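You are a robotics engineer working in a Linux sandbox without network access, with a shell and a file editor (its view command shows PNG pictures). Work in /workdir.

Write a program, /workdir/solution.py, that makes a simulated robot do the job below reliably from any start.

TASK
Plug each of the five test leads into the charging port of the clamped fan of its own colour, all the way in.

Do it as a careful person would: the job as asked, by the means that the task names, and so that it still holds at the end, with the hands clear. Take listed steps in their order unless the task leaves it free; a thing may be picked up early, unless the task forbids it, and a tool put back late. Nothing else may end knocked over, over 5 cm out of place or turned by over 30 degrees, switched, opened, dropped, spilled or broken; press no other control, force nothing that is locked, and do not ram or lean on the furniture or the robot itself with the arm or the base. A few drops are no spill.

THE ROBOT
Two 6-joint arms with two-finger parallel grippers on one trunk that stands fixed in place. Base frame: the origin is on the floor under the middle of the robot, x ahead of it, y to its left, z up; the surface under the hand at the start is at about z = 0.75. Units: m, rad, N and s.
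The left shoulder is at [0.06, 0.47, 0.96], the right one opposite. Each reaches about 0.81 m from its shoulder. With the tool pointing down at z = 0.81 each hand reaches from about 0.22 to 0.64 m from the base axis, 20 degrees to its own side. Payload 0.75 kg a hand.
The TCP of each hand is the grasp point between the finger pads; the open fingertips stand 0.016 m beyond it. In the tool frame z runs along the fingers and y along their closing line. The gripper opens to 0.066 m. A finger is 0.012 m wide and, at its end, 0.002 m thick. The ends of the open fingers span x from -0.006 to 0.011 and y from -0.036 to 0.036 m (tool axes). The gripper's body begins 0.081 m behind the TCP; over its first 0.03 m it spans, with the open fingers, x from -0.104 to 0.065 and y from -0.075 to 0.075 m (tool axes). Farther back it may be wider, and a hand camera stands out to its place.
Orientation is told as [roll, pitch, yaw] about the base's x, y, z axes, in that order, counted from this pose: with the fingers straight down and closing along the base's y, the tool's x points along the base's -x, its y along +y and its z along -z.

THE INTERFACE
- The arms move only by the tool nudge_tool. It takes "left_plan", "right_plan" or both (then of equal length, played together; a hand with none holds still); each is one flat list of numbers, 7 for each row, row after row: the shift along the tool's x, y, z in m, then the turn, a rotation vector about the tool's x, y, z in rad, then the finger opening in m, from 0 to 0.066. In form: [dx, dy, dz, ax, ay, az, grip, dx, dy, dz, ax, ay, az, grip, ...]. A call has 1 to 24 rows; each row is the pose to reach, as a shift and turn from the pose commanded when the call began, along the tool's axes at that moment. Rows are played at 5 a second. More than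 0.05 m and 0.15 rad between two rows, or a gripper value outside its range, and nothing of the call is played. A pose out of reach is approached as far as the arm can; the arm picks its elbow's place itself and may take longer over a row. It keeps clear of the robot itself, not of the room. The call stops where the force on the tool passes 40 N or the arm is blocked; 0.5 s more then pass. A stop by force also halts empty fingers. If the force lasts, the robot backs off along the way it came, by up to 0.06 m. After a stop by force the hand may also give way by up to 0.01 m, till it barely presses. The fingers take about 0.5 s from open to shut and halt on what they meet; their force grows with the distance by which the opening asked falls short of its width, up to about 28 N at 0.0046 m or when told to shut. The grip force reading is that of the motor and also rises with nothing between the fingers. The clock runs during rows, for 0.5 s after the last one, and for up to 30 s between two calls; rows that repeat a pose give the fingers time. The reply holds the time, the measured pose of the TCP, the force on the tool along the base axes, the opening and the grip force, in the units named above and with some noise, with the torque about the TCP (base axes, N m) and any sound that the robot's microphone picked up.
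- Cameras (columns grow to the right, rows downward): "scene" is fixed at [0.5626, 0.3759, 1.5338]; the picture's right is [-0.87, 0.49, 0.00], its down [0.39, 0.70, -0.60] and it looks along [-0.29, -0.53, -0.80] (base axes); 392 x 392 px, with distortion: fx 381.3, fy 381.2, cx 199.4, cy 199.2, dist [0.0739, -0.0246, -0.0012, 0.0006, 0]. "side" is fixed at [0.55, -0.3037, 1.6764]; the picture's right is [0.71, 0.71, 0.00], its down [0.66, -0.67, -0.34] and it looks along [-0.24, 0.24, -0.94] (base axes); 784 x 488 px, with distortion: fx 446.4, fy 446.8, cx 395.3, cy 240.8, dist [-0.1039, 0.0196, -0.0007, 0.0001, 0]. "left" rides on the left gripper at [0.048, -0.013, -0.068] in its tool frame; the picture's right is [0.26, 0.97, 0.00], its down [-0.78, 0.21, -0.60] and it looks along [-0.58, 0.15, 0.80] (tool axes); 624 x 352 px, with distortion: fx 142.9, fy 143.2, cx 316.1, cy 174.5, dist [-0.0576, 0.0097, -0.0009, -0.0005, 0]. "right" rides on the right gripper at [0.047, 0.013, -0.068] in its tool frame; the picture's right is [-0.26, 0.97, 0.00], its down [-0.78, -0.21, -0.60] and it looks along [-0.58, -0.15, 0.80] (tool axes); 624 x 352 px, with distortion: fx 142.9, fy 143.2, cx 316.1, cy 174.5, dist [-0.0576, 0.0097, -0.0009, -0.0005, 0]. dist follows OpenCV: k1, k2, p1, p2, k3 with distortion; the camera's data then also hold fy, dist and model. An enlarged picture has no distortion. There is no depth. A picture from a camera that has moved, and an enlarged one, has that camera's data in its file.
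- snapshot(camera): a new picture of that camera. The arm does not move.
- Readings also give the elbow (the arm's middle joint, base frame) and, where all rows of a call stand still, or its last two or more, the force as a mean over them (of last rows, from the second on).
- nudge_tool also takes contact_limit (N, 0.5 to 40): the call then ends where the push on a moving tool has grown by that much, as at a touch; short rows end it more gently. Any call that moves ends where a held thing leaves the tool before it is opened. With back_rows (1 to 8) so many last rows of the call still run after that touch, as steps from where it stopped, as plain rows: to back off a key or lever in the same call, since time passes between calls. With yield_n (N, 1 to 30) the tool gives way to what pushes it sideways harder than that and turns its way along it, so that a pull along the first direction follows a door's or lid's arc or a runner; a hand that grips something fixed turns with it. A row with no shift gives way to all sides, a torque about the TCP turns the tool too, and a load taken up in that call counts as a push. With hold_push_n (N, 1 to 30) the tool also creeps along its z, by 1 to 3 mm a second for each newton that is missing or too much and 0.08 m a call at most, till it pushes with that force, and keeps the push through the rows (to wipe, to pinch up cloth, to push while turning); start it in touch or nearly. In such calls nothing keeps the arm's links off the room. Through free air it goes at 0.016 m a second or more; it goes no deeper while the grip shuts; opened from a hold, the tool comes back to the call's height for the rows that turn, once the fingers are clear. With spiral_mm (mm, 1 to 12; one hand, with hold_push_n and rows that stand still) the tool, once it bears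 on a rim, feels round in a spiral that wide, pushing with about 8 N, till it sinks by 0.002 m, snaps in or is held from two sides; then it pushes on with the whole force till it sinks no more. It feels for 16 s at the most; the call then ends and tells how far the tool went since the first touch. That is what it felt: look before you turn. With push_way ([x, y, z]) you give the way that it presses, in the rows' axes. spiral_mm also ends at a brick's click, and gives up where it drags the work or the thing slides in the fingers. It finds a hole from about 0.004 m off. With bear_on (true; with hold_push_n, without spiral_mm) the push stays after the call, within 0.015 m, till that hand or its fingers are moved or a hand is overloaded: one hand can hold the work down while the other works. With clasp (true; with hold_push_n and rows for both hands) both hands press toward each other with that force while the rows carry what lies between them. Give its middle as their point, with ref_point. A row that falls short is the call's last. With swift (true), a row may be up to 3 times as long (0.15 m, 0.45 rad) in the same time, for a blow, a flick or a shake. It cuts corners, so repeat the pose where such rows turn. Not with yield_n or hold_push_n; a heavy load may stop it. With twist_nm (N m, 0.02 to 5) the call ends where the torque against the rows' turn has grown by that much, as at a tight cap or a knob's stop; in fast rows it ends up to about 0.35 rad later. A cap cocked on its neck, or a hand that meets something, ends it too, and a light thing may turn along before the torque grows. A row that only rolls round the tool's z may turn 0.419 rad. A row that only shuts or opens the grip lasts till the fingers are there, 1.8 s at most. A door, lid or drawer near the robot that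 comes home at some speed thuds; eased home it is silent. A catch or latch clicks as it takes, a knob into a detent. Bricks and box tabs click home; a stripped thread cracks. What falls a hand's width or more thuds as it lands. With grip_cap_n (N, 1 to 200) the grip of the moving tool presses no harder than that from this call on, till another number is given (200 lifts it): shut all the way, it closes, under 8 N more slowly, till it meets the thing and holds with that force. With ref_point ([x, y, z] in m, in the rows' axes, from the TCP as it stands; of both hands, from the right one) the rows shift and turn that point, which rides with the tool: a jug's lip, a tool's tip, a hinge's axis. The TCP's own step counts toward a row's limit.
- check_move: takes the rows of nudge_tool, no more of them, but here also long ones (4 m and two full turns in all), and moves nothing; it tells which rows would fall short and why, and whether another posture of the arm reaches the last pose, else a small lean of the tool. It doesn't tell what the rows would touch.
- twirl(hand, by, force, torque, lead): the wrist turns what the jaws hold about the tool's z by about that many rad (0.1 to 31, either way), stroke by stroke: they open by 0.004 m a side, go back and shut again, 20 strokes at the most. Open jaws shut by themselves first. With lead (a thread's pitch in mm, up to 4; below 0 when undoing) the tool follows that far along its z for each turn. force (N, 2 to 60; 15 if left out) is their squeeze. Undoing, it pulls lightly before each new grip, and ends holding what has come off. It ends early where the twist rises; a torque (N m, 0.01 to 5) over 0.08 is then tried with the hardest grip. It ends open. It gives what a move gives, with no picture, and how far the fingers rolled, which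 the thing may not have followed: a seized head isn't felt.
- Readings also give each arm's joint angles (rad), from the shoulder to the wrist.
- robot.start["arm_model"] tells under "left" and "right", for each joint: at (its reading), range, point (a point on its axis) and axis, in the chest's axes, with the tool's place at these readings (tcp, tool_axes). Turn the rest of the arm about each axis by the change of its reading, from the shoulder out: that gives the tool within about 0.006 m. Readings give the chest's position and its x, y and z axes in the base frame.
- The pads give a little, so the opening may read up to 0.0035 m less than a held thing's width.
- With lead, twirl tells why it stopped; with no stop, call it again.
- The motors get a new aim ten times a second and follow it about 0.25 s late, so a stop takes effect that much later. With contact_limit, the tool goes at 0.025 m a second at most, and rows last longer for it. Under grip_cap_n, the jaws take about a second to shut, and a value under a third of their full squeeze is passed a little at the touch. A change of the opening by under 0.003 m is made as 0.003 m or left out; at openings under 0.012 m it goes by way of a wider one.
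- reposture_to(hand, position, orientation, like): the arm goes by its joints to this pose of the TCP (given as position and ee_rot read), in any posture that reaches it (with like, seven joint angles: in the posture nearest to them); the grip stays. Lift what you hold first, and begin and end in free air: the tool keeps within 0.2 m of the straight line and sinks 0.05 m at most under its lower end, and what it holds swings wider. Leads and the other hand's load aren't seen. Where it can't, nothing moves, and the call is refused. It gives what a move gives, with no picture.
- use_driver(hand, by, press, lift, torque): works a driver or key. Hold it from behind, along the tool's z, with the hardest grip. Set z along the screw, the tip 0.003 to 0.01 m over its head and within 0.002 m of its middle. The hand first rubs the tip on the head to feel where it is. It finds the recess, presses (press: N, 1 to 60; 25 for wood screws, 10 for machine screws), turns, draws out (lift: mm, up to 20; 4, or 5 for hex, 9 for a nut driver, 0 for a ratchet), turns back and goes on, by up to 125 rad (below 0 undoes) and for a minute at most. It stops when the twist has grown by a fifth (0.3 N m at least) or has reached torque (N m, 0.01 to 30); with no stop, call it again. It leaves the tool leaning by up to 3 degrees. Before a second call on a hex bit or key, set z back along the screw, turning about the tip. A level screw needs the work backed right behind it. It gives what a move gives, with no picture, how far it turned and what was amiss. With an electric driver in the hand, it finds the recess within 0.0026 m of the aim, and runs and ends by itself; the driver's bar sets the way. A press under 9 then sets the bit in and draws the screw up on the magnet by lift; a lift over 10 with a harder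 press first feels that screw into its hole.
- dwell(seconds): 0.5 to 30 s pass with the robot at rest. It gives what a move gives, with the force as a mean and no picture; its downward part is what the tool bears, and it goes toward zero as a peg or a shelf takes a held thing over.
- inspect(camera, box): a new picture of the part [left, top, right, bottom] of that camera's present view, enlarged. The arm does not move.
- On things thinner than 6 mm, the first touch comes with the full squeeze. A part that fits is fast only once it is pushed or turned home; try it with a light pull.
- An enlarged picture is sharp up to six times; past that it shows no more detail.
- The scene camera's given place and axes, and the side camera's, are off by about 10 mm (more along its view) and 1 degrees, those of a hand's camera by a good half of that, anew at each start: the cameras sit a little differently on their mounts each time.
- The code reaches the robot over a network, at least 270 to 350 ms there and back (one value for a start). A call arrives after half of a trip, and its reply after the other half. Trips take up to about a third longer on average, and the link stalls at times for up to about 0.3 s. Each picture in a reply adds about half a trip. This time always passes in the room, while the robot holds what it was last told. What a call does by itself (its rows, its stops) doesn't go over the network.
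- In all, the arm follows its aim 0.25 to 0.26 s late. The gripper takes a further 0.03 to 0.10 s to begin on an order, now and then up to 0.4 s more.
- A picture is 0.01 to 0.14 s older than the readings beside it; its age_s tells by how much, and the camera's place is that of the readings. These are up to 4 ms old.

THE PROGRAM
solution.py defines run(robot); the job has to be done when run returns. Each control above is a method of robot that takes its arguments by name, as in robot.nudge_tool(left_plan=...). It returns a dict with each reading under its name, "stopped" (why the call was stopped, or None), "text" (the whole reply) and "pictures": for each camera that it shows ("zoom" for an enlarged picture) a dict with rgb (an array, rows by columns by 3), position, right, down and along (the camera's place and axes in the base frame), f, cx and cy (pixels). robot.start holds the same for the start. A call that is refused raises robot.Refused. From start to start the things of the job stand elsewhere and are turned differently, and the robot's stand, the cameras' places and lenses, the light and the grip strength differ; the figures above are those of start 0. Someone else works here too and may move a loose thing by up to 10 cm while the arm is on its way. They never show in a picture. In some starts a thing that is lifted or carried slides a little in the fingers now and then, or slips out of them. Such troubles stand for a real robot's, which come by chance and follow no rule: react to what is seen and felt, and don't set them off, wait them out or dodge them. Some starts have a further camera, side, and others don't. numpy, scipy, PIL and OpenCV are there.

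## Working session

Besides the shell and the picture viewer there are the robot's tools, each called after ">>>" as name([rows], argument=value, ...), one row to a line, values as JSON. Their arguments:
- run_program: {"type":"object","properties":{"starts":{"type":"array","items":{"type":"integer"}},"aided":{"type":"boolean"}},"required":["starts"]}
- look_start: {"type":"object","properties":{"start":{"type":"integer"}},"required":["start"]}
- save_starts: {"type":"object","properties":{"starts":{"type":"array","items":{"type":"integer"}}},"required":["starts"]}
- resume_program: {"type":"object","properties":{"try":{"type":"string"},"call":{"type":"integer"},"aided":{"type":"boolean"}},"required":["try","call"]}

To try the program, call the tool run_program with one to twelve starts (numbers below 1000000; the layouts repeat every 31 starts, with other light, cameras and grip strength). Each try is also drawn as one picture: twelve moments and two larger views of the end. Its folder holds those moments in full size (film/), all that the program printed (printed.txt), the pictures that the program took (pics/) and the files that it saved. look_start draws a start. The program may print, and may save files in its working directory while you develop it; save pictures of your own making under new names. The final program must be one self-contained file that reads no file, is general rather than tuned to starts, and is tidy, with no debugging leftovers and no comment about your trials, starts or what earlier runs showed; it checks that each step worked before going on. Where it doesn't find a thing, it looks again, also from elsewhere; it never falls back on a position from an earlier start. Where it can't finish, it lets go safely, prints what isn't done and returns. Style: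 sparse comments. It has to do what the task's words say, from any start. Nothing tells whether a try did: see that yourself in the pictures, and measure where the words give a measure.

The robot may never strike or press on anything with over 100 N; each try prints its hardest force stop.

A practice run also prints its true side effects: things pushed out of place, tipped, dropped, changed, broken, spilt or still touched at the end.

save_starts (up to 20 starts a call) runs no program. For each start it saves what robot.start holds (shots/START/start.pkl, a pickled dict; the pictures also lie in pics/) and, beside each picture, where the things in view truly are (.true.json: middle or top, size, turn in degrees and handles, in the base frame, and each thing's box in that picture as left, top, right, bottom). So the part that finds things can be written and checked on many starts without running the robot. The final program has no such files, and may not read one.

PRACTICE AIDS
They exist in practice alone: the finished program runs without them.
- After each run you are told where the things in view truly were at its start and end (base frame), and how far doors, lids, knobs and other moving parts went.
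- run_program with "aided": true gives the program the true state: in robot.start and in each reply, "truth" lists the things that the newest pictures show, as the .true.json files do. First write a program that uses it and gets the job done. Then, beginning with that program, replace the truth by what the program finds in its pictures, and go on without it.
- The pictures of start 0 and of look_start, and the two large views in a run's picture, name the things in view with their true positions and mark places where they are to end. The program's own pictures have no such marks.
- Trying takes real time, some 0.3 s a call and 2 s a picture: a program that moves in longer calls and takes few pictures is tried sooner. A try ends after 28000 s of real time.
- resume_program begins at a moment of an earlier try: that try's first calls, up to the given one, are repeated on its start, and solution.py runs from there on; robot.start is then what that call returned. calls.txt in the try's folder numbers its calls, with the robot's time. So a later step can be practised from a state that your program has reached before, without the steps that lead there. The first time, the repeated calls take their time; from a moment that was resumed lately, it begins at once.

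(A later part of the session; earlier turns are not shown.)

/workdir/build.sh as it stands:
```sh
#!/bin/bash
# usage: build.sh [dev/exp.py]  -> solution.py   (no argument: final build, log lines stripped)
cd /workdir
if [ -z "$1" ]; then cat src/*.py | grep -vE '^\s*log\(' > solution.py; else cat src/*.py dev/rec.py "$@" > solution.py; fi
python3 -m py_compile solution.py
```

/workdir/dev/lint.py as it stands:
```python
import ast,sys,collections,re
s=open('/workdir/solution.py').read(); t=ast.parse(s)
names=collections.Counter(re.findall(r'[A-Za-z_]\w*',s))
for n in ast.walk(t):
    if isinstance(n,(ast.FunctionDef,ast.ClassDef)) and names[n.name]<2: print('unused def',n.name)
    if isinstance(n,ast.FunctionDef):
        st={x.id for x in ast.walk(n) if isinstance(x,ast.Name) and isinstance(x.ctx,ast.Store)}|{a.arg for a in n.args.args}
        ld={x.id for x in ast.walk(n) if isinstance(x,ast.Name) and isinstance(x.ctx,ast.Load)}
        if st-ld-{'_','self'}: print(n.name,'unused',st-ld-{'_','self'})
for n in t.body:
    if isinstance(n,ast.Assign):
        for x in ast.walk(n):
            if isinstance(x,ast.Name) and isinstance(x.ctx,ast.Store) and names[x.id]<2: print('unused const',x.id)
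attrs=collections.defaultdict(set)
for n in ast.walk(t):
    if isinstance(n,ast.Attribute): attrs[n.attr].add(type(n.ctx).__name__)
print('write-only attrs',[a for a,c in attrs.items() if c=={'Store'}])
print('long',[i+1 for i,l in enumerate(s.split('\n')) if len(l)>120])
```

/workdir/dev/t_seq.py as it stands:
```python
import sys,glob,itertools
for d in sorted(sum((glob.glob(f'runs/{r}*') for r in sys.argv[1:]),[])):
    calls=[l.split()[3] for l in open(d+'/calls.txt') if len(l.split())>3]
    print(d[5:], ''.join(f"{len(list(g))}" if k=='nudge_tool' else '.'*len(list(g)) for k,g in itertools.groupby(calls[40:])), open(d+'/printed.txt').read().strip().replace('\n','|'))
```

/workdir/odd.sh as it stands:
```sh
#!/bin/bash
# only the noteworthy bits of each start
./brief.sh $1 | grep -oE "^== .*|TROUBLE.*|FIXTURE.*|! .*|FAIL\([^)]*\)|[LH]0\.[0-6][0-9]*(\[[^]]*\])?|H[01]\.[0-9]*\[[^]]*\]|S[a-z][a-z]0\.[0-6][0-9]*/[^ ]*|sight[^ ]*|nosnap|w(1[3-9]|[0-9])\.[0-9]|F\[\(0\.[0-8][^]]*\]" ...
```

```bash
cd /workdir; ./odd.sh 060; grep -h " reach " runs/060_*/full.txt | awk '{print $3}' | sort -n | tail -12 | tr '\n' ' '; python3 dev/t_seq.py 060_ | tail -15
```

```text
060_start501 sightFalse[-0.4-0.8] 
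060_start563 sightFalse[0.1-0.7] 
060_start633 sightFalse[-0.80.7] sightFalse[-0.20.2] H1.0[dx0 dz2 p-125] 
060_start641 sightFalse[-0.1-0.] 
060_start646 
060_start656 sightFalse[0.3-0.9] 
060_start664 
060_start672 sightFalse[0.71.1] sightFalse[-0.60.5] 
060_start677 
060_start687 sightFalse[1.40.1] 
0.901 0.905 0.95 0.956 0.957 0.957 0.959 0.96 0.96 0.964 0.968 0.97 060_start501 .2.2...2.2.2.2.2.2.8.9.2.2.9.1.20.2.2.8.1.23.3.9.9.2.2.8.1.21.2.2.8.1.21.3.2.8.2.25.2.2.2.3.2.1 All five leads are plugged in.
060_start563 2.2...2.2.2.2.2.2.8.9.2.2.8.1.23.2.2.8.1.21.3.8.9.2.2.8.1.19.2.2.8.1.21.3.2.8.2.25.2.2.2.3.2.1 All five leads are plugged in.
060_start633 2.2...2.2.2.2.2.2.8.9.2.2.9.1.22.2.2.8.1.20.3.9.9.2.2.8.1.22.2.2.8.1.20.3.2.9.2.23.2.2.2.3.2.1 All five leads are plugged in.
060_start641 2.2...2.2.2.2.1.2.9.9.2.2.8.1.20.2.2.8.1.19.3.8.10.2.2.9.1.22.2.2.8.1.21.3.2.8.2.24.2.2.2.3.2.1 All five leads are plugged in.
060_start646 2.2..2.2.2.2.1.2.8.9.2.2.8.1.20.2.2.8.1.21.3.8.9.2.2.8.1.21.2.2.8.1.21.3.2.8.2.25.2.2.2.3.2.1 All five leads are plugged in.
060_start656 .2.2...2.2.2.2.2.2.8.9.2.2.8.1.21.2.2.10.1.23.3.8.9.2.2.8.1.21.2.2.8.1.21.3.2.8.2.25.2.2.2.3.2.1 All five leads are plugged in.
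060_start664 2.2..2.2.2.2.2.2.8.9.2.2.9.1.20.2.2.10.1.22.3.8.9.2.2.8.1.21.2.2.9.1.20.3.2.8.2.24.2.2.2.3.2.1 All five leads are plugged in.
060_start672 1.2..2.2.2.2.1.2.8.9.2.2.8.1.20.2.2.8.1.22.3.8.9.2.2.8.1.19.2.2.8.1.20.3.2.9.2.23.2.2.2.3.2.1 All five leads are plugged in.
060_start677 2.2...2.2.2.2.1.2.9.9.2.2.8.1.19.2.2.8.1.20.3.8.9.2.2.10.1.22.2.2.9.1.22.3.2.8.2.23.2.2.2.3.2.1 All five leads are plugged in.
060_start687 2.2...2.2.2.2.2.2.9.9.2.2.8.1.20.2.2.8.1.21.3.8.9.2.2.9.1.20.2.2.8.1.22.3.2.9.2.23.2.2.2.3.2.1 All five leads are plugged in.
```

```bash
cd /workdir && ./build.sh && python3 dev/lint.py; wc -l solution.py; cp solution.py old/solution_061.py; rm -rf old/src_061; cp -r src old/src_061; diff old/solution_056.py solution.py; grep -nE "log\(|truth|open\(|print\(|pickle|#" solution.py | cut -c1-170
```

```text
unused def run
write-only attrs []
long []
1531 solution.py
24c24
< REACH = 0.975
---
> REACH, UTMOST_REACH = 0.975, 0.994
230c230
<         """Whether this pose leaves the wrist's joints well within their ranges."""
---
>         """Whether this pose leaves the wrist bent its usual way and its joints well within their ranges."""
232c232,233
<         return np.all(((joints > self.ranges[:, 0] + 0.4) & (joints < self.ranges[:, 1] - 0.4))[3:])
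---
>         inside = (joints > self.ranges[:, 0] + 0.3) & (joints < self.ranges[:, 1] - 0.3)
>         return joints[4] > 0.1 and inside[3:].all()
1245c1246
<                 if room(tool, solids(())) < 0.001 or self.stretch(tool) > REACH + 0.003 or tool[2, 2] > -0.7:
---
>                 if room(tool, solids(())) < 0.001 or self.stretch(tool) > UTMOST_REACH or tool[2, 2] > -0.7:
18:# The robot. Stiffness (N m per rad) and play (rad) are given for each joint that moves.
30:# Where to aim at a port, push after push, in mm to the left of and above its middle.
33:# Sizes of the equipment.
46:# The redness and blueness of the mat and the fingers; each colour's lowest and highest redness, blueness, brightness.
56:# ---------------------------------------------------------------- geometry
210:# ---------------------------------------------------------------- arms
387:# ---------------------------------------------------------------- fingers
439:# ---------------------------------------------------------------- ports
459:        inner = np.log(cv2.blur(flat ** 2, (odd(1.8 * a), odd(1.5 * b))) ** 0.5 + 12)
461:        level = np.log(cv2.blur(flat, (odd(1.8 * a), odd(0.6 * rim))) + 12)
462:        upright = np.log(cv2.blur(flat, (odd(0.6 * rim), odd(1.5 * b))) + 12)
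556:# ---------------------------------------------------------------- plugs
557:# A plug's frame lies in the middle of its metal end, x pointing out of it, z across its flat side.
741:# ---------------------------------------------------------------- colours and overviews
745:    red, green, blue = np.moveaxis(np.log(rgb + 10), -1, 0)
746:    return np.stack([red - green, blue - green, green - np.log(level + 10)], -1)
753:    rough = np.log(grey / grey[1]) - FINGER_TINT
898:# ---------------------------------------------------------------- handling
997:    # Calibration
1064:    # Looking for plugs
1114:    # Moving plugs
1190:    # Plugging in
1256:# ---------------------------------------------------------------- the job
1303:    # Finding plugs
1339:    # Planning
1393:    # Doing
1489:            print(f"{colour} lead: {trouble}")
1525:        print("Stopped:", trouble)
1531:    print("Not plugged in: " + ", ".join(missing) if missing else "All five leads are plugged in.")
```

```bash
cd /workdir && cat src/c_port.py src/d_survey.py
```

```text
# ---------------------------------------------------------------- ports

def odd(size):
    return int(size / 2) * 2 + 1


def find_port(view, camera, search):
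    """The pixel of a port, or None. The camera's pose is relative to where the port is expected."""
    step = 0.00015 if search < 0.008 else 0.00025
    n = int((search + 0.008) / step)
    ys, zs = np.meshgrid(*[np.arange(-n, n + 1) * step] * 2)
    to_camera = inverse(camera)
    uv = view.project(apply(to_camera, ys[..., None] * Y + zs[..., None] * Z))
    grey = cv2.GaussianBlur(view.rgb.mean(2), (0, 0), 0.7)
    flat = view.sample(uv, grey)
    allowed = cv2.erode(view.holds(uv, 1).astype(np.uint8), np.ones((int(0.006 / step), int(0.012 / step)), np.uint8))
    allowed = (allowed > 0) & (np.hypot(ys, zs) <= search)
    best = (0.0,)
    for scale in (0.86, 0.93, 1.0, 1.07, 1.15) if search >= 0.008 else (1.0,):
        a, b = PORT_HALF * scale / step
        inner = np.log(cv2.blur(flat ** 2, (odd(1.8 * a), odd(1.5 * b))) ** 0.5 + 12)
        rim = PORT_RIM * scale / step
        level = np.log(cv2.blur(flat, (odd(1.8 * a), odd(0.6 * rim))) + 12)
        upright = np.log(cv2.blur(flat, (odd(0.6 * rim), odd(1.5 * b))) + 12)
        sides = [np.roll(level, s * round(b + rim / 2), 0) for s in (-1, 1)]
        sides += [np.roll(upright, s * round(a + rim / 2), 1) for s in (-1, 1)]
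        score = np.where(allowed, 0.7 * np.min(sides, 0) + 0.3 * np.mean(sides, 0) - inner, 0)
        row, column = np.unravel_index(score.argmax(), score.shape)
        best = max(best, (score[row, column], row, column, a, b))
    if best[0] < 0.42:
        return None
    row, column, a, b = best[1:]
    middle, half = np.array([column, row], float), np.array([a, b])
    for axis in (0, 1, 0, 1):
        lo, hi = np.round(middle[1 - axis] + np.array([-0.65, 0.65]) * half[1 - axis]).astype(int)
        slope = np.gradient((flat if axis == 0 else flat.T)[lo:hi + 1].mean(0))
        edges = []
        for sign in (-1, 1):
            around = sign * np.arange(-round(0.0007 / step), round(0.0005 / step) + 1)[::sign]
            near = round(middle[axis] + sign * half[axis]) + around
            edges.append(peaks(near.astype(float), sign * slope[np.clip(near, 0, 2 * n)][None])[0][0])
        middle[axis], half[axis] = np.mean(edges), (edges[1] - edges[0]) / 2
    return view.project(apply(to_camera, np.r_[0, (middle - n) * step]))


class Survey:
    """The row of ports as one arm sees it. Fitting it also calibrates that arm's joints and camera."""

    SIGMA = np.r_[0.02, 0.012, 0.012, 0.045, 0.035, 0.045, [0.0006] * 3, [0.002] * 3,
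                  0.05, 0.05, 0.0004, 0.08, [0.0003] * 15]

    def __init__(self, arm, overview, ports):
        self.arm, self.mount = arm, arm.mount
        self.x = self.prior = np.r_[np.zeros(12), ports.mean(0), np.zeros(16)]
        pixels = overview.project(apply(inverse(arm.camera(overview)), ports))
        self.sightings = [(overview, index, uv, 6.0) for index, uv in enumerate(pixels)]
        self.refit()

    @property
    def frame(self):
        """The fixture's frame: at the middle port, x into it, z up."""
        return pose(turn(self.x[15] * Z), self.x[12:15])

    def port(self, index, x=None):
        """A port's pose: x points into it, z up."""
        x = self.x if x is None else x
        offset = (index - 2) * PORT_PITCH * Y + x[16 + 3 * index:19 + 3 * index]
        return pose(turn(x[15] * Z), x[12:15]) @ pose(position=offset)

    def camera(self, view, x):
        return self.arm.chain.tool(view.joints + x[:6]) @ self.mount @ twist(x[6:12])

    def doubt(self, view, index):
        """How far from its expected place, within the fan's face, the port may appear in this view."""
        def seen(x):
            return apply(inverse(self.camera(view, x)), self.port(index, x)[:3, 3])

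        camera = inverse(self.port(index)) @ self.camera(view, self.x)

        def on_face(x):
            ray = camera[:3, :3] @ seen(x)
            return (camera[:3, 3] - ray * camera[0, 3] / ray[0])[1:]

        J = np.array([on_face(self.x + step) for step in 1e-6 * np.eye(len(self.x))]).T * 1e6
        return np.sqrt(np.linalg.eigvalsh(J @ self.covariance @ J.T).max())

    def hidden(self, view, index):
        camera = self.camera(view, self.x)
        rim = apply(self.port(index), [[0, y, z] for y in (-0.0065, 0, 0.0065) for z in (-0.003, 0.003)])
        uv = view.project(apply(inverse(camera), rim))
        return not (view.holds(uv) & clear_of(finger_shapes(view, self.arm.mount), uv, 0)).all()

    def sight(self, view, index):
        """Looks for a port in a view and takes it into the fit."""
        if not self.hidden(view, index):
            search = min(0.035, 0.0015 + 3 * self.doubt(view, index))
            found = find_port(view, inverse(self.port(index)) @ self.camera(view, self.x), search)
            if found is not None:
                self.sightings.append((view, index, found, 1.0))
                self.refit()

    def residuals(self, x):
        cameras = {id(view): inverse(self.camera(view, x)) for view, *_ in self.sightings}
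        ports = [self.port(index, x)[:3, 3] for index in range(5)]
        return np.concatenate([(view.project(apply(cameras[id(view)], ports[index])) - uv) / noise
                               for view, index, uv, noise in self.sightings])

    def refit(self):
        self.x, self.covariance = fit(self.residuals, self.x, self.prior, self.SIGMA, 1, soft=1000)
        self.x, self.covariance = fit(self.residuals, self.x, self.prior, self.SIGMA, 2, soft=3)
        self.arm.offsets, self.arm.mount = self.x[:6], self.mount @ twist(self.x[6:12])

    def agreeing(self):
        """How many close sightings the fit explains."""
        return int(np.sum(np.linalg.norm(self.residuals(self.x).reshape(-1, 2)[5:], axis=1) < 3))
```

```bash
cd /workdir && cat src/e_plug.py src/f_find.py
```

```text
# ---------------------------------------------------------------- plugs
# A plug's frame lies in the middle of its metal end, x pointing out of it, z across its flat side.

def plug_at(rotation, middle):
    return pose(rotation, middle) @ pose(position=-PLUG_MIDDLE)


def lying_at(x, y, yaw=0.0):
    """The pose, in the fixture's frame, of a plug flat on the table with its middle at this place."""
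    return plug_at(turn(yaw * Z), (x, y, LYING))


def levelled(plug, share):
    """A plug's pose with only this share of its tilt."""
    roll, pitch, yaw = Rotation.from_matrix(plug[:3, :3]).as_euler("xyz")
    rotation = Rotation.from_euler("xyz", [np.clip(share * roll, -0.7, 0.7), share * pitch, yaw])
    return plug_at(rotation.as_matrix(), apply(plug, PLUG_MIDDLE))


def plug_parts():
    """Corners of the body, the metal tip and the strain relief."""
    signs = grid((-1, 1), (-1, 1), (-1, 1))
    octant = np.array([v for v in itertools.product(range(5), repeat=3) if sum(v) == 4])
    rounded = BODY / 2 - BODY_ROUND + BODY_ROUND * octant / np.linalg.norm(octant, axis=1)[:, None]
    body = (signs[:, None] * rounded).reshape(-1, 3) + PLUG_MIDDLE
    section = signs[:4] * (Y + Z)
    tip = np.vstack([section * TIP / 2 - TIP[0] * X, section * TIP / 2 - TIP_CHAMFER[0] * X,
                     section * (TIP / 2 - TIP_CHAMFER)])
    angles = np.arange(16) * np.pi / 8
    ring = np.c_[np.zeros(16), np.cos(angles), np.sin(angles)]
    relief = np.vstack([ring * 0.003, ring * 0.00225 - RELIEF * X]) - (TIP[0] + BODY[0]) * X
    return body, tip, relief


def plug_edges(view, T, spacing):
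    """Points of the visible outline of a plug at pose T in the camera's frame, and their normals in the picture."""
    parts = plug_parts()
    body, _, relief = (uv[hull(uv)] for uv in (view.project(apply(T, corners)) for corners in parts))
    edges = []
    for corners, cover in zip(parts, (relief, body, None)):
        weights, normals = outline(view, apply(T, corners), spacing)
        points = weights @ corners
        if cover is None:
            keep = weights[:, :16].any(1) & weights[:, 16:].any(1)
        else:
            keep = depth_in(cover, view.project(apply(T, points))) < -0.0004 * view.f[0] / T[2, 3]
        edges.append(np.c_[points, normals][keep])
    return np.hsplit(np.vstack(edges), [3])


def clear_of(shapes, uv, margin):
    clear = np.ones(uv.shape[:-1], bool)
    for shape in shapes:
        clear &= depth_in(shape, uv) < -margin
    return clear


def colour_mask(view, colour):
    return likeness(tones(view.rgb, np.median(view.rgb[..., 1])), colour)


def search_plug(view, T, trials, blockers, colour, blur=0.2):
    """Of the trial twists of a plug about its middle, the one whose outline best fits the edges and the colour."""
    scale = view.f[0] / T[2, 3] / 1000
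    image = cv2.GaussianBlur(np.dstack([np.sqrt(view.rgb), colour_mask(view, colour)]), (0, 0), blur * scale + 0.4)
    points, normals = plug_edges(view, T, 3.5 * blur * scale)
    turned = (points - PLUG_MIDDLE) @ Rotation.from_rotvec(trials[:, 3:]).as_matrix().transpose(0, 2, 1)
    uv = view.project(apply(T, turned + trials[:, None, :3] + PLUG_MIDDLE))
    gap = (1.75 * blur * scale + 0.5) * normals
    step = view.sample(uv - gap, image) - view.sample(uv + gap, image)
    score = np.minimum(np.linalg.norm(step[..., :3], axis=2), 2.0) + 2 * step[..., 3]
    usable = view.holds(uv, 2) & clear_of(blockers, uv, 0.2 * scale)
    best = trials[np.where(usable, score, 1.0).mean(1).argmax()]
    return T @ pose(position=PLUG_MIDDLE) @ twist(best) @ pose(position=-PLUG_MIDDLE)


def fit_plug(view, T, expected, sigma, blockers):
    """Fits a plug's outline, starting at T. Poses are in the camera's frame; sigma is in the plug's.

    Returns the pose and the share of the outline that was found."""
    image = cv2.GaussianBlur(np.sqrt(view.rgb), (0, 0), 0.8)
    scale = view.f[0] / T[2, 3] / 1000
    middle = pose(position=PLUG_MIDDLE)
    x = difference(np.eye(4), inverse(expected @ middle) @ T @ middle)
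    for reach in np.array([0.7, 0.5, 0.3, 0.2]) * scale + 1:
        points, normals = plug_edges(view, T, 0.2 * scale + 1)
        uv = view.project(apply(T, points))
        usable = view.holds(uv, reach) & clear_of(blockers, uv, 0.2 * scale)
        if usable.sum() < 20:
            return T, 0.0
        points, normals, uv = points[usable], normals[usable], uv[usable]
        offsets, values = profiles(view, image, uv, normals, round(reach))
        shift, strength = peaks(offsets, np.linalg.norm(np.gradient(values, axis=1), axis=2))
        found = uv + shift[:, None] * normals
        trust = np.clip(strength / 0.2, 0, 1)

        def residuals(x):
            uv = view.project(apply(expected @ middle @ twist(x), points - PLUG_MIDDLE))
            return ((uv - found) * normals).sum(1) * trust / 2

        x, _ = fit(residuals, x, 0, sigma, 3, soft=max(0.35, reach / 10))
        T = expected @ middle @ twist(x) @ inverse(middle)
    return T, float(np.mean((np.abs(residuals(x)) < 0.5 * trust) & (trust > 0.4)))


def finger_shapes(view, mount, signs=(-1, 1)):
    shapes = [view.project(apply(inverse(mount), finger(view.width, sign, 0.055))) for sign in signs]
    return [uv[hull(uv)] for uv in shapes]


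def plug_in_hand(view, mount, expected, colour):
    """The held plug's pose in the tool's frame, and the share of its outline that was found."""
    blockers = finger_shapes(view, mount, [np.sign(mount[1, 3])])
    T, sigma = inverse(mount) @ expected, [0.004, 0.0003, 0.002, 0.02, 0.15, 0.02]
    best, best_share = fit_plug(view, T, T, sigma, blockers)
    margin = 0.03
    for pitches in np.split(span(0.7, 0.1), 3):
        trials = grid(span(0.0105, 0.0007), [0], span(0.0045, 0.0009), [0], pitches, [0])
        found, share = fit_plug(view, search_plug(view, T, trials, blockers, colour), T, sigma, blockers)
        if share > best_share + margin:
            best, best_share, margin = found, share, 0.0
    return mount @ best, best_share


def plug_in_port(view, camera, mount, home, colour):
    """The pose of a plug that is in its port, straight or askew, and the share of its outline that was found."""
    fingers, expected = finger_shapes(view, mount), inverse(camera) @ home
    straight = grid(span(0.0035, 0.0005) - 0.002, span(0.001, 0.0005), [0], [0], [0], [0])
    T = search_plug(view, expected, straight, fingers, colour)
    T, share = fit_plug(view, T, expected, [0.003, 0.0005, 0.0003, 0.02, 0.03, 0.02], fingers)
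    if share < 0.6:
        askew = grid(span(0.0035, 0.0007) - 0.002, span(0.001, 0.001), [0], [0], span(0.2, 0.05), span(0.25, 0.025))
        askew[:, :3] += np.cross(askew[:, 3:], PLUG_MIDDLE)
        other = search_plug(view, expected, askew, fingers, colour)
        other, other_share = fit_plug(view, other, other, [0.003, 0.001, 0.001, 0.05, 0.05, 0.05], fingers)
        if other_share > share + 0.15:
            T, share = other, other_share
    return camera @ T, share


def body_colours(view, T):
    """How much of a plug's body has each colour. Glare counts for the tint that shows around it."""
    uv = view.project(apply(T, plug_parts()[0]))
    inside = cv2.fillConvexPoly(np.zeros(view.rgb.shape[:2], np.uint8), np.round(uv[hull(uv)]).astype(np.int32), 1)
    tone = tones(view.rgb[inside > 0], np.median(view.rgb[..., 1]))
    shares = {colour: likeness(tone, colour).sum() / (len(tone) + 1) for colour in COLOURS}
    tint = max(TINTED, key=shares.get)
    glare = shares["white"] * np.clip((shares[tint] - 0.05) / 0.15, 0, 1)
    shares[tint] += glare
    shares["white"] -= glare
    return shares


def plug_on_table(view, camera, mount, guess, colour):
    """A loose plug's pose near the guess, and the share of its outline that was found.

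    It may lie flat, be propped on a cord, or be held tilted by its own."""
    fingers, fits = finger_shapes(view, mount), []
    x, y, _ = apply(guess, PLUG_MIDDLE)
    rests = [(0, 0, [0]), (0, 0, [0.004, 0.01])]
    for roll, pitch in itertools.product((0, 0.5, -0.5, 1, -1), (0, 0.35, 0.7)):
        if roll or pitch:
            rests.append((roll, pitch, 0.002 * abs(roll) + 0.014 * pitch + np.array([0, 0.005])))
    for roll, pitch, heights in rests:
        flat = len(heights) == 1
        tilt = Rotation.from_euler("xyz", [roll, pitch, 0]).as_matrix()
        coarse = grid(span(0.014, 0.002), span(0.014, 0.002), heights, [0], [0], span(0.45, 0.15))
        coarse = np.hstack([coarse[:, :3] @ tilt, coarse[:, 3:] @ tilt])
        fine = grid(span(0.003, 0.00075), span(0.0015, 0.00075), span(0 if flat else 0.002, 0.002), [0], [0],
                    span(0.12, 0.06))
        sigma = [0.003, 0.003, 0.0005, 0.02, 0.02, 0.1] if flat else [0.003, 0.003, 0.003, 0.15, 0.12, 0.1]
        for end in (0, np.pi):
            T = inverse(camera) @ plug_at(turn((heading(guess) + end) * Z) @ tilt, (x, y, LYING))
            T = search_plug(view, search_plug(view, T, coarse, fingers, colour, 0.5), fine, fingers, colour)
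            for _ in range(1 if flat else 2):
                T, share = fit_plug(view, T, T, sigma, fingers)
            if flat or apply(camera @ T, PLUG_MIDDLE)[2] > LYING - 0.002:
                share *= min(1.0, 3 * body_colours(view, T)[colour] ** 2)
                fits.append((share - (0 if flat else 0.05), len(fits), T))
        if max(fits)[0] > 0.8:
            break
    share, _, T = max(fits)
    return camera @ T, share


# ---------------------------------------------------------------- colours and overviews

def tones(rgb, level):
    """Logarithmic redness, blueness and brightness against the given level."""
    red, green, blue = np.moveaxis(np.log(rgb + 10), -1, 0)
    return np.stack([red - green, blue - green, green - np.log(level + 10)], -1)


def colour_cast(view, mount):
    """A camera's surplus of red, green and blue: roughly by the grey fingers, then by the green mat."""
    rgb, uv = cv2.blur(view.rgb, (3, 3)), np.indices(view.size).T
    grey = np.median(rgb[~clear_of(finger_shapes(view, mount), uv, -8)], 0) + 1
    rough = np.log(grey / grey[1]) - FINGER_TINT
    red, blue, bright = np.moveaxis(tones(balanced(rgb, rough), np.median(rgb[..., 1])), -1, 0)
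    mat = (red + blue < -0.15) & (red < -0.04) & (blue < 0.03) & (bright > -0.3)
    if mat.mean() < 0.05:
        return rough
    return rough + [np.median(red[mat]) - MAT[0], 0, np.median(blue[mat]) - MAT[1]]


def balanced(rgb, cast):
    """The picture without its cast. An overexposed channel is taken to be as bright as any other."""
    plain = rgb * np.exp(-cast)
    overexposed = np.clip((rgb - 240) / 12, 0, 1)
    return np.clip(plain + overexposed * (plain.max(-1, keepdims=True) - plain), 0, 255).astype(np.float32)


def likeness(tone, colour):
    low, high = COLOURS[colour]
    inside = np.minimum(tone - low, high - tone) / [0.08, 0.08, 0.25]
    return np.clip(inside + 0.5, 0, 1).prod(-1).astype(np.float32)


def top_view(view, camera, xs, ys, height):
    """The picture laid onto a level plane (rows along x), and the pixel that each point came from."""
    points = np.stack(np.broadcast_arrays(xs[:, None], ys, height), -1)
    seen = apply(inverse(camera), points)
    uv = view.project(seen)
    uv[seen[..., 2] < 0.3 * np.linalg.norm(seen, axis=-1)] = -9
    return view.sample(uv), uv


def find_fans(view, camera, mount, least):
    """The fans' colours from right to left and their ports' rough places; None if one scores below `least`."""
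    step = 0.003
    xs, ys = np.arange(0.22, 0.72, step), np.arange(-0.42, 0.42, step)
    rgb, uv = top_view(view, camera, xs, ys, TABLE + PORT_HEIGHT + HANDLE[2] / 2)
    tone = tones(rgb, np.median(view.rgb[:view.size[1] // 3, :, 1]))
    visible = view.holds(uv) & clear_of(finger_shapes(view, mount), uv, 0)
    maps = []
    for colour in COLOURS:
        like = likeness(tone, colour) * visible
        handle = cv2.blur(like, (8, 13), anchor=(4, 0))
        ahead = np.maximum(cv2.blur(like, (8, 6), anchor=(4, 5)), 1.5 * cv2.blur(like, (8, 24), anchor=(4, 23)))
        flanks = (np.roll(handle, 13, 1) + np.roll(handle, -13, 1)) / 2
        maps.append(np.maximum(handle - 0.5 * np.roll(ahead, 4, 0) - 0.5 * flanks, 0))
    maps = np.array(maps)
    near = np.array([cv2.dilate(m, np.ones((3, 3), np.uint8)) for m in maps])
    best = (0.0,)
    for scale, yaw in itertools.product(np.arange(0.8, 1.25, 0.06), np.arange(-0.36, 0.37, 0.06)):
        gap = np.array([-np.sin(yaw), np.cos(yaw)]) * scale * PORT_PITCH / step
        places = np.round(np.outer(np.arange(-2, 3), gap)).astype(int)
        stack = np.array([np.roll(near, -place, (1, 2)) for place in places])
        total = stack.max(0).sum(0) + stack.max(1).sum(0)
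        middle = np.unravel_index(total.argmax(), total.shape)
        table = stack[:, :, middle[0], middle[1]]
        order = linear_sum_assignment(-table)[1]
        if table[range(5), order].sum() > best[0]:
            best = (table[range(5), order].sum(), table[range(5), order].min(), order, places + middle)
    if best[0] == 0 or best[1] < least:
        return None
    ports = []
    for index, (row, column) in zip(*best[2:]):
        rows, columns = np.indices(maps[index].shape)
        weights = maps[index] ** 6 * (np.hypot(rows - row, columns - column) < 6)
        ports.append([np.average(xs[rows], weights=weights), np.average(ys[columns], weights=weights),
                      TABLE + PORT_HEIGHT])
    return [list(COLOURS)[index] for index in best[2]], np.array(ports)


class TableMap:
    """The table in front of the fans, from above, in the fixture's frame."""

    STEP = 0.0015

    def __init__(self, view, camera, mount, filled):
        self.xs, self.ys = np.arange(-0.21, 0.1, self.STEP), np.arange(-0.36, 0.36, self.STEP)
        height = 0.005 - PORT_HEIGHT
        rgb, uv = top_view(view, camera, self.xs, self.ys, height)
        points = np.stack(np.broadcast_arrays(self.xs[:, None], self.ys, height), -1)
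        rays = points - camera[:3, 3]
        at_face = camera[:3, 3] - rays * camera[0, 3] / np.maximum(rays[..., :1], 1e-3)
        behind_fans = (points[..., 0] > 0) & (at_face[..., 2] > -0.019) & (np.abs(at_face[..., 1]) < 0.24)
        in_box = (points[..., 0] > GROMMET[0] - 0.003) & (np.abs(points[..., 1]) < 0.23)
        in_tool = rays @ camera[:3, :3] @ mount[:3, :3].T
        edge = FINGERTIP + 0.008 * X - mount[:3, 3]
        behind_hand = in_tool[..., 0] * edge[2] < in_tool[..., 2] * edge[0]
        steep = -rays[..., 2] > 0.55 * np.linalg.norm(rays, axis=-1)
        self.seen = view.holds(uv) & steep & ~(behind_fans | in_box | behind_hand)
        at_ports = camera[:3, 3] - rays * camera[2, 3] / rays[..., 2:]
        for index in filled:
            self.seen &= (at_ports[..., 0] < -0.027) | (np.abs(at_ports[..., 1] - (index - 2) * PORT_PITCH) > 0.01)
        work = self.seen & (points[..., 0] > -0.12) & (np.abs(points[..., 1]) < 0.25)
        level = np.median(rgb[work, 1]) if work.any() else 128
        tone = tones(rgb, level)
        self.like = {colour: likeness(tone, colour) * self.seen for colour in COLOURS}
        table = cv2.medianBlur(rgb[..., 1].astype(np.uint8), 31)
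        bright, not_green = tones(rgb, table)[..., 2] - 0.06, tone[..., :2].max(-1) + 0.13
        glare = np.clip(np.minimum(bright, not_green) / 0.08, 0, 1) * self.seen
        self.light = np.max([glare] + [self.like[colour] for colour in TINTED], 0)

    def shapes(self, mask, count):
        """Patches of a plug's shape, best first, as (score, row, column, yaw)."""
        yaws, scores = np.arange(-8, 8) * np.pi / 16, []
        for yaw in yaws:
            body, *flanks = (cv2.filter2D(mask, -1, self.strip(yaw, 0.011, half, offset))
                             for offset, half in ((0, 0.0052), (-0.0125, 0.003), (0.0125, 0.003)))
            scores.append(body - 0.5 * np.max(flanks, 0) - 0.5 * np.mean(flanks, 0))
        score, best = np.max(scores, 0) - 0.25 * (self.xs[:, None] < -0.14), np.argmax(scores, 0)
        for _ in range(count):
            row, column = np.unravel_index(score.argmax(), score.shape)
            if score[row, column] > 0.3:
                yield score[row, column], row, column, yaws[best[row, column]]
            cv2.circle(score, (int(column), int(row)), 14, 0, -1)

    def strip(self, yaw, length, width, offset=0.0):
        xs, ys = np.mgrid[-14:15, -14:15] * self.STEP
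        along, across = xs * np.cos(yaw) + ys * np.sin(yaw), ys * np.cos(yaw) - xs * np.sin(yaw)
        inside = (np.abs(along) < length) & (np.abs(across - offset) < width)
        return inside / inside.sum()

    def plugs(self, colours):
        """Likely plugs of these colours, as (score, colour, pose); a plug's direction may be reversed.

        Glare can turn a coloured plug white, so white counts a little for the other light colours too."""
        if "black" in colours:
            for score, row, column, yaw in self.shapes(self.like["black"], 4):
                yield score, "black", lying_at(self.xs[row], self.ys[column], yaw)
        for score, row, column, yaw in self.shapes(self.light, 7):
            white, *tints = (cv2.filter2D(self.like[colour], -1, self.strip(yaw, 0.015, 0.008))[row, column]
                             for colour in ("white", *TINTED))
            signs = np.r_[0.065 * white, np.add(tints, 0.02 * white)] / (sum(tints) + 0.06 * white + 0.005)
            for colour, sign in zip(("white", *TINTED), signs):
                if colour in colours:
                    yield score * np.sqrt(np.clip(sign, 0, 1)), colour, lying_at(self.xs[row], self.ys[column], yaw)

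    def cords(self):
        """How much of each colour (rows) leaves each grommet (columns)."""
        rows = (self.xs > GROMMET[0] - 0.04) & (self.xs < GROMMET[0] - 0.008)
        return np.array([[self.like[colour][rows][:, np.abs(self.ys - grommet(index)[1]) < 0.008].max(1).mean()
                          for index in range(5)] for colour in COLOURS])


def grommet(index):
    return GROMMET + (index - 2) * PORT_PITCH * Y
```

>>> run_program(starts=[512,513,514,515,516,517,518,519,520,521,522,523])

```text
start 512: the program ran to its end; ended at 539 s after 325 calls; force stops 0; side effects: none; picture: runs/061_start512/film.png
truly, at the start (base frame, m): black test lead middle [0.362, 0.091, 0.753]; black plug middle [0.379, 0.079, 0.754], turned -83.0 degrees; pink test lead middle [0.351, -0.001, 0.753]; pink plug middle [0.348, -0.025, 0.754], turned -86.0 degrees; white test lead middle [0.347, -0.093, 0.753]; white plug middle [0.329, -0.131, 0.754], turned -91.0 degrees; blue test lead middle [0.347, -0.15, 0.753]; blue plug middle [0.323, -0.16, 0.754], turned -86.0 degrees; yellow test lead middle [0.35, -0.248, 0.753]; yellow plug middle [0.343, -0.277, 0.754], turned -87.0 degrees
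truly, at the end (base frame, m): black test lead middle [0.37, 0.034, 0.789]; black plug middle [0.391, -0.02, 0.817], turned -90.0 degrees; pink test lead middle [0.38, 0.051, 0.784]; pink plug middle [0.391, 0.06, 0.817], turned -90.0 degrees; white test lead middle [0.371, -0.124, 0.789]; white plug middle [0.391, -0.18, 0.817], turned -90.0 degrees; blue test lead middle [0.373, -0.204, 0.791]; blue plug middle [0.391, -0.26, 0.817], turned -90.0 degrees; yellow test lead middle [0.389, -0.161, 0.775]; yellow plug middle [0.391, -0.1, 0.817], turned -90.0 degrees
All five leads are plugged in.

start 513: the program ran to its end; ended at 476 s after 317 calls; force stops 0; side effects: none; picture: runs/061_start513/film.png
truly, at the start (base frame, m): black test lead middle [0.351, 0.178, 0.753]; black plug middle [0.345, 0.152, 0.754], turned -89.0 degrees; pink test lead middle [0.36, 0.111, 0.753]; pink plug middle [0.373, 0.094, 0.754], turned -91.0 degrees; white test lead middle [0.355, -0.001, 0.753]; white plug middle [0.36, -0.037, 0.754], turned -82.0 degrees; blue test lead middle [0.348, -0.055, 0.753]; blue plug middle [0.331, -0.074, 0.754], turned -96.0 degrees; yellow test lead middle [0.352, -0.165, 0.753]; yellow plug middle [0.349, -0.203, 0.754], turned -82.0 degrees
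truly, at the end (base frame, m): black test lead middle [0.371, 0.134, 0.791]; black plug middle [0.391, 0.08, 0.817], turned -90.0 degrees; pink test lead middle [0.38, 0.153, 0.781]; pink plug middle [0.391, 0.16, 0.817], turned -90.0 degrees; white test lead middle [0.37, -0.026, 0.788]; white plug middle [0.391, -0.08, 0.817], turned -90.0 degrees; blue test lead middle [0.373, -0.108, 0.791]; blue plug middle [0.391, -0.16, 0.817], turned -90.0 degrees; yellow test lead middle [0.39, -0.06, 0.775]; yellow plug middle [0.391, 0.0, 0.817], turned -90.0 degrees
All five leads are plugged in.

start 514: the program ran to its end; ended at 490 s after 322 calls; force stops 0; side effects: none; picture: runs/061_start514/film.png
truly, at the start (base frame, m): black test lead middle [0.299, 0.186, 0.753]; black plug middle [0.286, 0.17, 0.754], turned -83.0 degrees; pink test lead middle [0.315, 0.109, 0.753]; pink plug middle [0.337, 0.092, 0.754], turned -88.0 degrees; white test lead middle [0.302, 0.007, 0.753]; white plug middle [0.301, -0.025, 0.754], turned -85.0 degrees; blue test lead middle [0.297, -0.056, 0.753]; blue plug middle [0.276, -0.081, 0.754], turned -91.0 degrees; yellow test lead middle [0.31, -0.141, 0.753]; yellow plug middle [0.329, -0.168, 0.754], turned -97.0 degrees
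truly, at the end (base frame, m): black test lead middle [0.321, 0.135, 0.79]; black plug middle [0.341, 0.08, 0.817], turned -90.0 degrees; pink test lead middle [0.331, 0.154, 0.778]; pink plug middle [0.341, 0.16, 0.817], turned -90.0 degrees; white test lead middle [0.32, -0.027, 0.787]; white plug middle [0.341, -0.08, 0.817], turned -90.0 degrees; blue test lead middle [0.321, -0.103, 0.79]; blue plug middle [0.341, -0.16, 0.817], turned -90.0 degrees; yellow test lead middle [0.341, -0.059, 0.772]; yellow plug middle [0.341, 0.0, 0.817], turned -90.0 degrees
All five leads are plugged in.

start 515: the program ran to its end; ended at 504 s after 316 calls; force stops 0; side effects: none; picture: runs/061_start515/film.png
truly, at the start (base frame, m): black test lead middle [0.354, 0.17, 0.753]; black plug middle [0.358, 0.138, 0.754], turned -90.0 degrees; pink test lead middle [0.35, 0.096, 0.753]; pink plug middle [0.344, 0.066, 0.754], turned -93.0 degrees; white test lead middle [0.361, 0.006, 0.753]; white plug middle [0.383, -0.03, 0.754], turned -97.0 degrees; blue test lead middle [0.347, -0.053, 0.753]; blue plug middle [0.324, -0.079, 0.754], turned -95.0 degrees; yellow test lead middle [0.354, -0.144, 0.753]; yellow plug middle [0.358, -0.167, 0.754], turned -86.0 degrees
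truly, at the end (base frame, m): black test lead middle [0.37, 0.133, 0.789]; black plug middle [0.391, 0.08, 0.817], turned -90.0 degrees; pink test lead middle [0.38, 0.15, 0.784]; pink plug middle [0.391, 0.16, 0.817], turned -90.0 degrees; white test lead middle [0.369, -0.026, 0.785]; white plug middle [0.391, -0.08, 0.817], turned -90.0 degrees; blue test lead middle [0.371, -0.102, 0.791]; blue plug middle [0.391, -0.16, 0.817], turned -90.0 degrees; yellow test lead middle [0.389, -0.06, 0.774]; yellow plug middle [0.391, 0.0, 0.817], turned -90.0 degrees
All five leads are plugged in.

start 516: the program ran to its end; ended at 518 s after 325 calls; force stops 0; side effects: none; picture: runs/061_start516/film.png
truly, at the start (base frame, m): black test lead middle [0.312, 0.183, 0.753]; black plug middle [0.332, 0.16, 0.754], turned -92.0 degrees; pink test lead middle [0.304, 0.102, 0.753]; pink plug middle [0.307, 0.079, 0.754], turned -92.0 degrees; white test lead middle [0.31, 0.017, 0.753]; white plug middle [0.328, -0.012, 0.754], turned -95.0 degrees; blue test lead middle [0.304, -0.077, 0.753]; blue plug middle [0.31, -0.112, 0.754], turned -87.0 degrees; yellow test lead middle [0.301, -0.133, 0.753]; yellow plug middle [0.296, -0.146, 0.754], turned -85.0 degrees
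truly, at the end (base frame, m): black test lead middle [0.319, 0.134, 0.787]; black plug middle [0.341, 0.08, 0.817], turned -90.0 degrees; pink test lead middle [0.329, 0.151, 0.782]; pink plug middle [0.341, 0.16, 0.817], turned -90.0 degrees; white test lead middle [0.32, -0.026, 0.787]; white plug middle [0.341, -0.08, 0.817], turned -90.0 degrees; blue test lead middle [0.321, -0.106, 0.789]; blue plug middle [0.341, -0.16, 0.817], turned -90.0 degrees; yellow test lead middle [0.339, -0.06, 0.775]; yellow plug middle [0.341, 0.0, 0.817], turned -90.0 degrees
All five leads are plugged in.

start 517: the program ran to its end; ended at 523 s after 324 calls; force stops 0; side effects: none; picture: runs/061_start517/film.png
truly, at the start (base frame, m): black test lead middle [0.411, 0.232, 0.753]; black plug middle [0.429, 0.211, 0.754], turned -89.0 degrees; pink test lead middle [0.401, 0.152, 0.753]; pink plug middle [0.398, 0.129, 0.754], turned -89.0 degrees; white test lead middle [0.398, 0.055, 0.753]; white plug middle [0.384, 0.018, 0.754], turned -90.0 degrees; blue test lead middle [0.412, -0.029, 0.753]; blue plug middle [0.434, -0.067, 0.754], turned -95.0 degrees; yellow test lead middle [0.402, -0.106, 0.753]; yellow plug middle [0.401, -0.148, 0.754], turned -97.0 degrees
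truly, at the end (base frame, m): black test lead middle [0.42, 0.184, 0.787]; black plug middle [0.441, 0.13, 0.817], turned -90.0 degrees; pink test lead middle [0.43, 0.201, 0.783]; pink plug middle [0.441, 0.21, 0.817], turned -90.0 degrees; white test lead middle [0.421, 0.025, 0.788]; white plug middle [0.441, -0.03, 0.817], turned -90.0 degrees; blue test lead middle [0.419, -0.056, 0.786]; blue plug middle [0.441, -0.11, 0.817], turned -90.0 degrees; yellow test lead middle [0.44, -0.01, 0.774]; yellow plug middle [0.441, 0.05, 0.817], turned -90.0 degrees
All five leads are plugged in.

start 518: the program ran to its end; ended at 508 s after 320 calls; force stops 0; side effects: none; picture: runs/061_start518/film.png
truly, at the start (base frame, m): black test lead middle [0.353, 0.24, 0.753]; black plug middle [0.348, 0.216, 0.754], turned -96.0 degrees; pink test lead middle [0.347, 0.151, 0.753]; pink plug middle [0.325, 0.12, 0.754], turned -97.0 degrees; white test lead middle [0.351, 0.077, 0.753]; white plug middle [0.345, 0.06, 0.754], turned -83.0 degrees; blue test lead middle [0.352, -0.005, 0.753]; blue plug middle [0.348, -0.027, 0.754], turned -88.0 degrees; yellow test lead middle [0.351, -0.107, 0.753]; yellow plug middle [0.348, -0.143, 0.754], turned -87.0 degrees
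truly, at the end (base frame, m): black test lead middle [0.371, 0.183, 0.79]; black plug middle [0.391, 0.13, 0.817], turned -90.0 degrees; pink test lead middle [0.382, 0.201, 0.784]; pink plug middle [0.391, 0.21, 0.817], turned -90.0 degrees; white test lead middle [0.371, 0.024, 0.789]; white plug middle [0.391, -0.03, 0.817], turned -90.0 degrees; blue test lead middle [0.371, -0.056, 0.791]; blue plug middle [0.391, -0.11, 0.817], turned -90.0 degrees; yellow test lead middle [0.39, -0.009, 0.775]; yellow plug middle [0.391, 0.05, 0.817], turned -90.0 degrees
All five leads are plugged in.

start 519: the program ran to its end; ended at 486 s after 314 calls; force stops 0; side effects: none; picture: runs/061_start519/film.png
truly, at the start (base frame, m): black test lead middle [0.401, 0.161, 0.753]; black plug middle [0.396, 0.126, 0.754], turned -83.0 degrees; pink test lead middle [0.399, 0.098, 0.753]; pink plug middle [0.388, 0.069, 0.754], turned -92.0 degrees; white test lead middle [0.414, 0.021, 0.753]; white plug middle [0.439, -0.006, 0.754], turned -95.0 degrees; blue test lead middle [0.398, -0.048, 0.753]; blue plug middle [0.376, -0.067, 0.754], turned -92.0 degrees; yellow test lead middle [0.396, -0.159, 0.753]; yellow plug middle [0.375, -0.199, 0.754], turned -86.0 degrees
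truly, at the end (base frame, m): black test lead middle [0.421, 0.134, 0.79]; black plug middle [0.441, 0.08, 0.817], turned -90.0 degrees; pink test lead middle [0.43, 0.15, 0.784]; pink plug middle [0.441, 0.16, 0.817], turned -90.0 degrees; white test lead middle [0.422, -0.013, 0.775]; white plug middle [0.441, -0.08, 0.817], turned -90.0 degrees; blue test lead middle [0.422, -0.102, 0.79]; blue plug middle [0.441, -0.16, 0.817], turned -90.0 degrees; yellow test lead middle [0.427, -0.074, 0.782]; yellow plug middle [0.441, 0.0, 0.817], turned -90.0 degrees
All five leads are plugged in.

start 520: the program ran to its end; ended at 503 s after 325 calls; force stops 0; side effects: none; picture: runs/061_start520/film.png
truly, at the start (base frame, m): black test lead middle [0.361, 0.247, 0.753]; black plug middle [0.373, 0.23, 0.754], turned -93.0 degrees; pink test lead middle [0.346, 0.154, 0.753]; pink plug middle [0.322, 0.135, 0.754], turned -83.0 degrees; white test lead middle [0.362, 0.066, 0.753]; white plug middle [0.385, 0.037, 0.754], turned -95.0 degrees; blue test lead middle [0.362, -0.026, 0.753]; blue plug middle [0.384, -0.06, 0.754], turned -95.0 degrees; yellow test lead middle [0.355, -0.108, 0.753]; yellow plug middle [0.363, -0.145, 0.754], turned -89.0 degrees
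truly, at the end (base frame, m): black test lead middle [0.369, 0.185, 0.785]; black plug middle [0.391, 0.13, 0.817], turned -90.0 degrees; pink test lead middle [0.385, 0.196, 0.783]; pink plug middle [0.391, 0.21, 0.817], turned -90.0 degrees; white test lead middle [0.369, 0.024, 0.785]; white plug middle [0.391, -0.03, 0.817], turned -90.0 degrees; blue test lead middle [0.369, -0.056, 0.786]; blue plug middle [0.391, -0.11, 0.817], turned -90.0 degrees; yellow test lead middle [0.39, -0.009, 0.773]; yellow plug middle [0.391, 0.05, 0.817], turned -90.0 degrees
All five leads are plugged in.

start 521: the program ran to its end; ended at 506 s after 324 calls; force stops 0; side effects: none; picture: runs/061_start521/film.png
truly, at the start (base frame, m): black test lead middle [0.4, 0.09, 0.753]; black plug middle [0.388, 0.066, 0.754], turned -96.0 degrees; pink test lead middle [0.4, -0.008, 0.753]; pink plug middle [0.395, -0.038, 0.754], turned -87.0 degrees; white test lead middle [0.4, -0.082, 0.753]; white plug middle [0.392, -0.111, 0.754], turned -92.0 degrees; blue test lead middle [0.397, -0.173, 0.753]; blue plug middle [0.38, -0.206, 0.754], turned -84.0 degrees; yellow test lead middle [0.403, -0.258, 0.753]; yellow plug middle [0.405, -0.295, 0.754], turned -90.0 degrees
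truly, at the end (base frame, m): black test lead middle [0.421, 0.035, 0.79]; black plug middle [0.441, -0.02, 0.817], turned -90.0 degrees; pink test lead middle [0.43, 0.05, 0.784]; pink plug middle [0.441, 0.06, 0.817], turned -90.0 degrees; white test lead middle [0.421, -0.126, 0.788]; white plug middle [0.441, -0.18, 0.817], turned -90.0 degrees; blue test lead middle [0.421, -0.202, 0.791]; blue plug middle [0.441, -0.26, 0.817], turned -90.0 degrees; yellow test lead middle [0.44, -0.16, 0.774]; yellow plug middle [0.441, -0.1, 0.817], turned -90.0 degrees
All five leads are plugged in.

start 522: the program ran to its end; ended at 521 s after 323 calls; force stops 0; side effects: none; picture: runs/061_start522/film.png
truly, at the start (base frame, m): black test lead middle [0.416, 0.236, 0.753]; black plug middle [0.441, 0.218, 0.754], turned -87.0 degrees; pink test lead middle [0.398, 0.161, 0.753]; pink plug middle [0.377, 0.139, 0.754], turned -95.0 degrees; white test lead middle [0.411, 0.057, 0.753]; white plug middle [0.433, 0.034, 0.754], turned -82.0 degrees; blue test lead middle [0.407, -0.007, 0.753]; blue plug middle [0.419, -0.034, 0.754], turned -98.0 degrees; yellow test lead middle [0.407, -0.088, 0.753]; yellow plug middle [0.418, -0.108, 0.754], turned -88.0 degrees
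truly, at the end (base frame, m): black test lead middle [0.419, 0.185, 0.787]; black plug middle [0.441, 0.13, 0.817], turned -90.0 degrees; pink test lead middle [0.431, 0.201, 0.783]; pink plug middle [0.441, 0.21, 0.817], turned -90.0 degrees; white test lead middle [0.419, 0.024, 0.785]; white plug middle [0.441, -0.03, 0.817], turned -90.0 degrees; blue test lead middle [0.42, -0.057, 0.788]; blue plug middle [0.441, -0.11, 0.817], turned -91.0 degrees; yellow test lead middle [0.441, -0.009, 0.773]; yellow plug middle [0.441, 0.05, 0.817], turned -90.0 degrees
All five leads are plugged in.

start 523: the program ran to its end; ended at 498 s after 318 calls; force stops 0; side effects: none; picture: runs/061_start523/film.png
truly, at the start (base frame, m): black test lead middle [0.356, 0.239, 0.753]; black plug middle [0.361, 0.224, 0.754], turned -85.0 degrees; pink test lead middle [0.353, 0.144, 0.753]; pink plug middle [0.355, 0.115, 0.754], turned -90.0 degrees; white test lead middle [0.356, 0.07, 0.753]; white plug middle [0.366, 0.042, 0.754], turned -95.0 degrees; blue test lead middle [0.355, -0.011, 0.753]; blue plug middle [0.361, -0.037, 0.754], turned -93.0 degrees; yellow test lead middle [0.352, -0.097, 0.753]; yellow plug middle [0.351, -0.132, 0.754], turned -97.0 degrees
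truly, at the end (base frame, m): black test lead middle [0.371, 0.183, 0.789]; black plug middle [0.391, 0.13, 0.817], turned -90.0 degrees; pink test lead middle [0.38, 0.201, 0.783]; pink plug middle [0.391, 0.21, 0.817], turned -90.0 degrees; white test lead middle [0.37, 0.022, 0.787]; white plug middle [0.391, -0.03, 0.817], turned -90.0 degrees; blue test lead middle [0.371, -0.058, 0.789]; blue plug middle [0.391, -0.11, 0.817], turned -90.0 degrees; yellow test lead middle [0.391, -0.009, 0.774]; yellow plug middle [0.391, 0.05, 0.816], turned -90.0 degrees
All five leads are plugged in.
```

```bash
cd /workdir; cmp solution.py old/solution_061.py && echo same; python3 dev/t_seq.py 061_ | cut -c1-160
```

```text
same
061_start512 1.2....2.2.2.2.2.2.8.9.2.2.8.1.22.2.2.8.1.21.2.8.9.3.2.8.1.23.3.2.8.1.19.3.2.8.2.22.2.2.2.2.3.1 All five leads are plugged in.
061_start513 1.2...2.2.2.2.2.2.8.9.2.2.8.1.19.2.2.9.1.20.3.8.9.2.2.8.1.21.2.2.8.2.20.3.2.8.2.19.2.2.2.3.2.1 All five leads are plugged in.
061_start514 2.2...2.2.2.2.2.2.8.9.2.2.9.1.20.2.2.9.1.20.3.9.9.2.2.8.1.21.2.2.8.2.19.3.2.9.2.20.2.2.2.3.2.1 All five leads are plugged in.
061_start515 2...2.2.2.2.2.2.8.9.2.2.8.1.20.2.2.8.1.20.3.8.9.2.2.8.1.21.2.2.8.1.20.3.2.8.2.21.2.2.2.3.2.1 All five leads are plugged in.
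061_start516 2.2..2.2.2.2.2.2.8.9.2.2.9.1.21.2.2.8.1.21.3.8.10.2.2.8.1.20.2.2.9.2.21.3.2.8.2.22.2.2.2.3.2.1 All five leads are plugged in.
061_start517 2.2..2.2.2.2.2.2.8.9.2.2.9.1.21.2.2.8.1.21.3.9.9.2.2.8.1.20.2.2.8.1.20.3.2.8.2.24.2.2.2.3.2.1 All five leads are plugged in.
061_start518 .2...2.2.2.2.2.2.8.9.2.2.8.1.21.2.2.8.1.21.3.8.9.2.2.8.1.19.2.2.8.1.21.3.2.8.2.23.2.2.2.3.2.1 All five leads are plugged in.
061_start519 1.2..2.2.2.2.2.2.8.9.2.2.8.1.20.2.2.8.1.21.3.8.9.2.2.8.1.20.2.2.8.1.19.3.2.8.2.19.2.2.2.3.2.1 All five leads are plugged in.
061_start520 .1.2.1...2.2.2.2.1.2.8.9.2.2.8.1.20.3.2.9.1.23.2.2.8.2.22.2.8.9.2.2.9.1.20.2.2.9.1.20.2.2.2.3.2.1 All five leads are plugged in.
061_start521 1.2....2.2.2.2.2.2.9.9.2.2.8.1.21.2.2.8.1.20.2.8.9.3.2.8.1.22.3.2.8.1.20.3.2.9.2.21.2.2.2.2.3.1 All five leads are plugged in.
061_start522 2.2...2.2.2.2.1.2.9.9.2.2.8.1.21.2.2.8.1.22.3.9.9.2.2.8.1.20.2.2.8.1.21.3.2.8.2.21.2.2.2.3.2.1 All five leads are plugged in.
061_start523 2.2...2.2.2.2.1.2.8.9.2.2.8.1.19.2.2.8.1.19.3.8.9.2.2.8.1.21.2.2.8.1.20.3.2.8.2.23.2.2.2.3.2.1 All five leads are plugged in.
```

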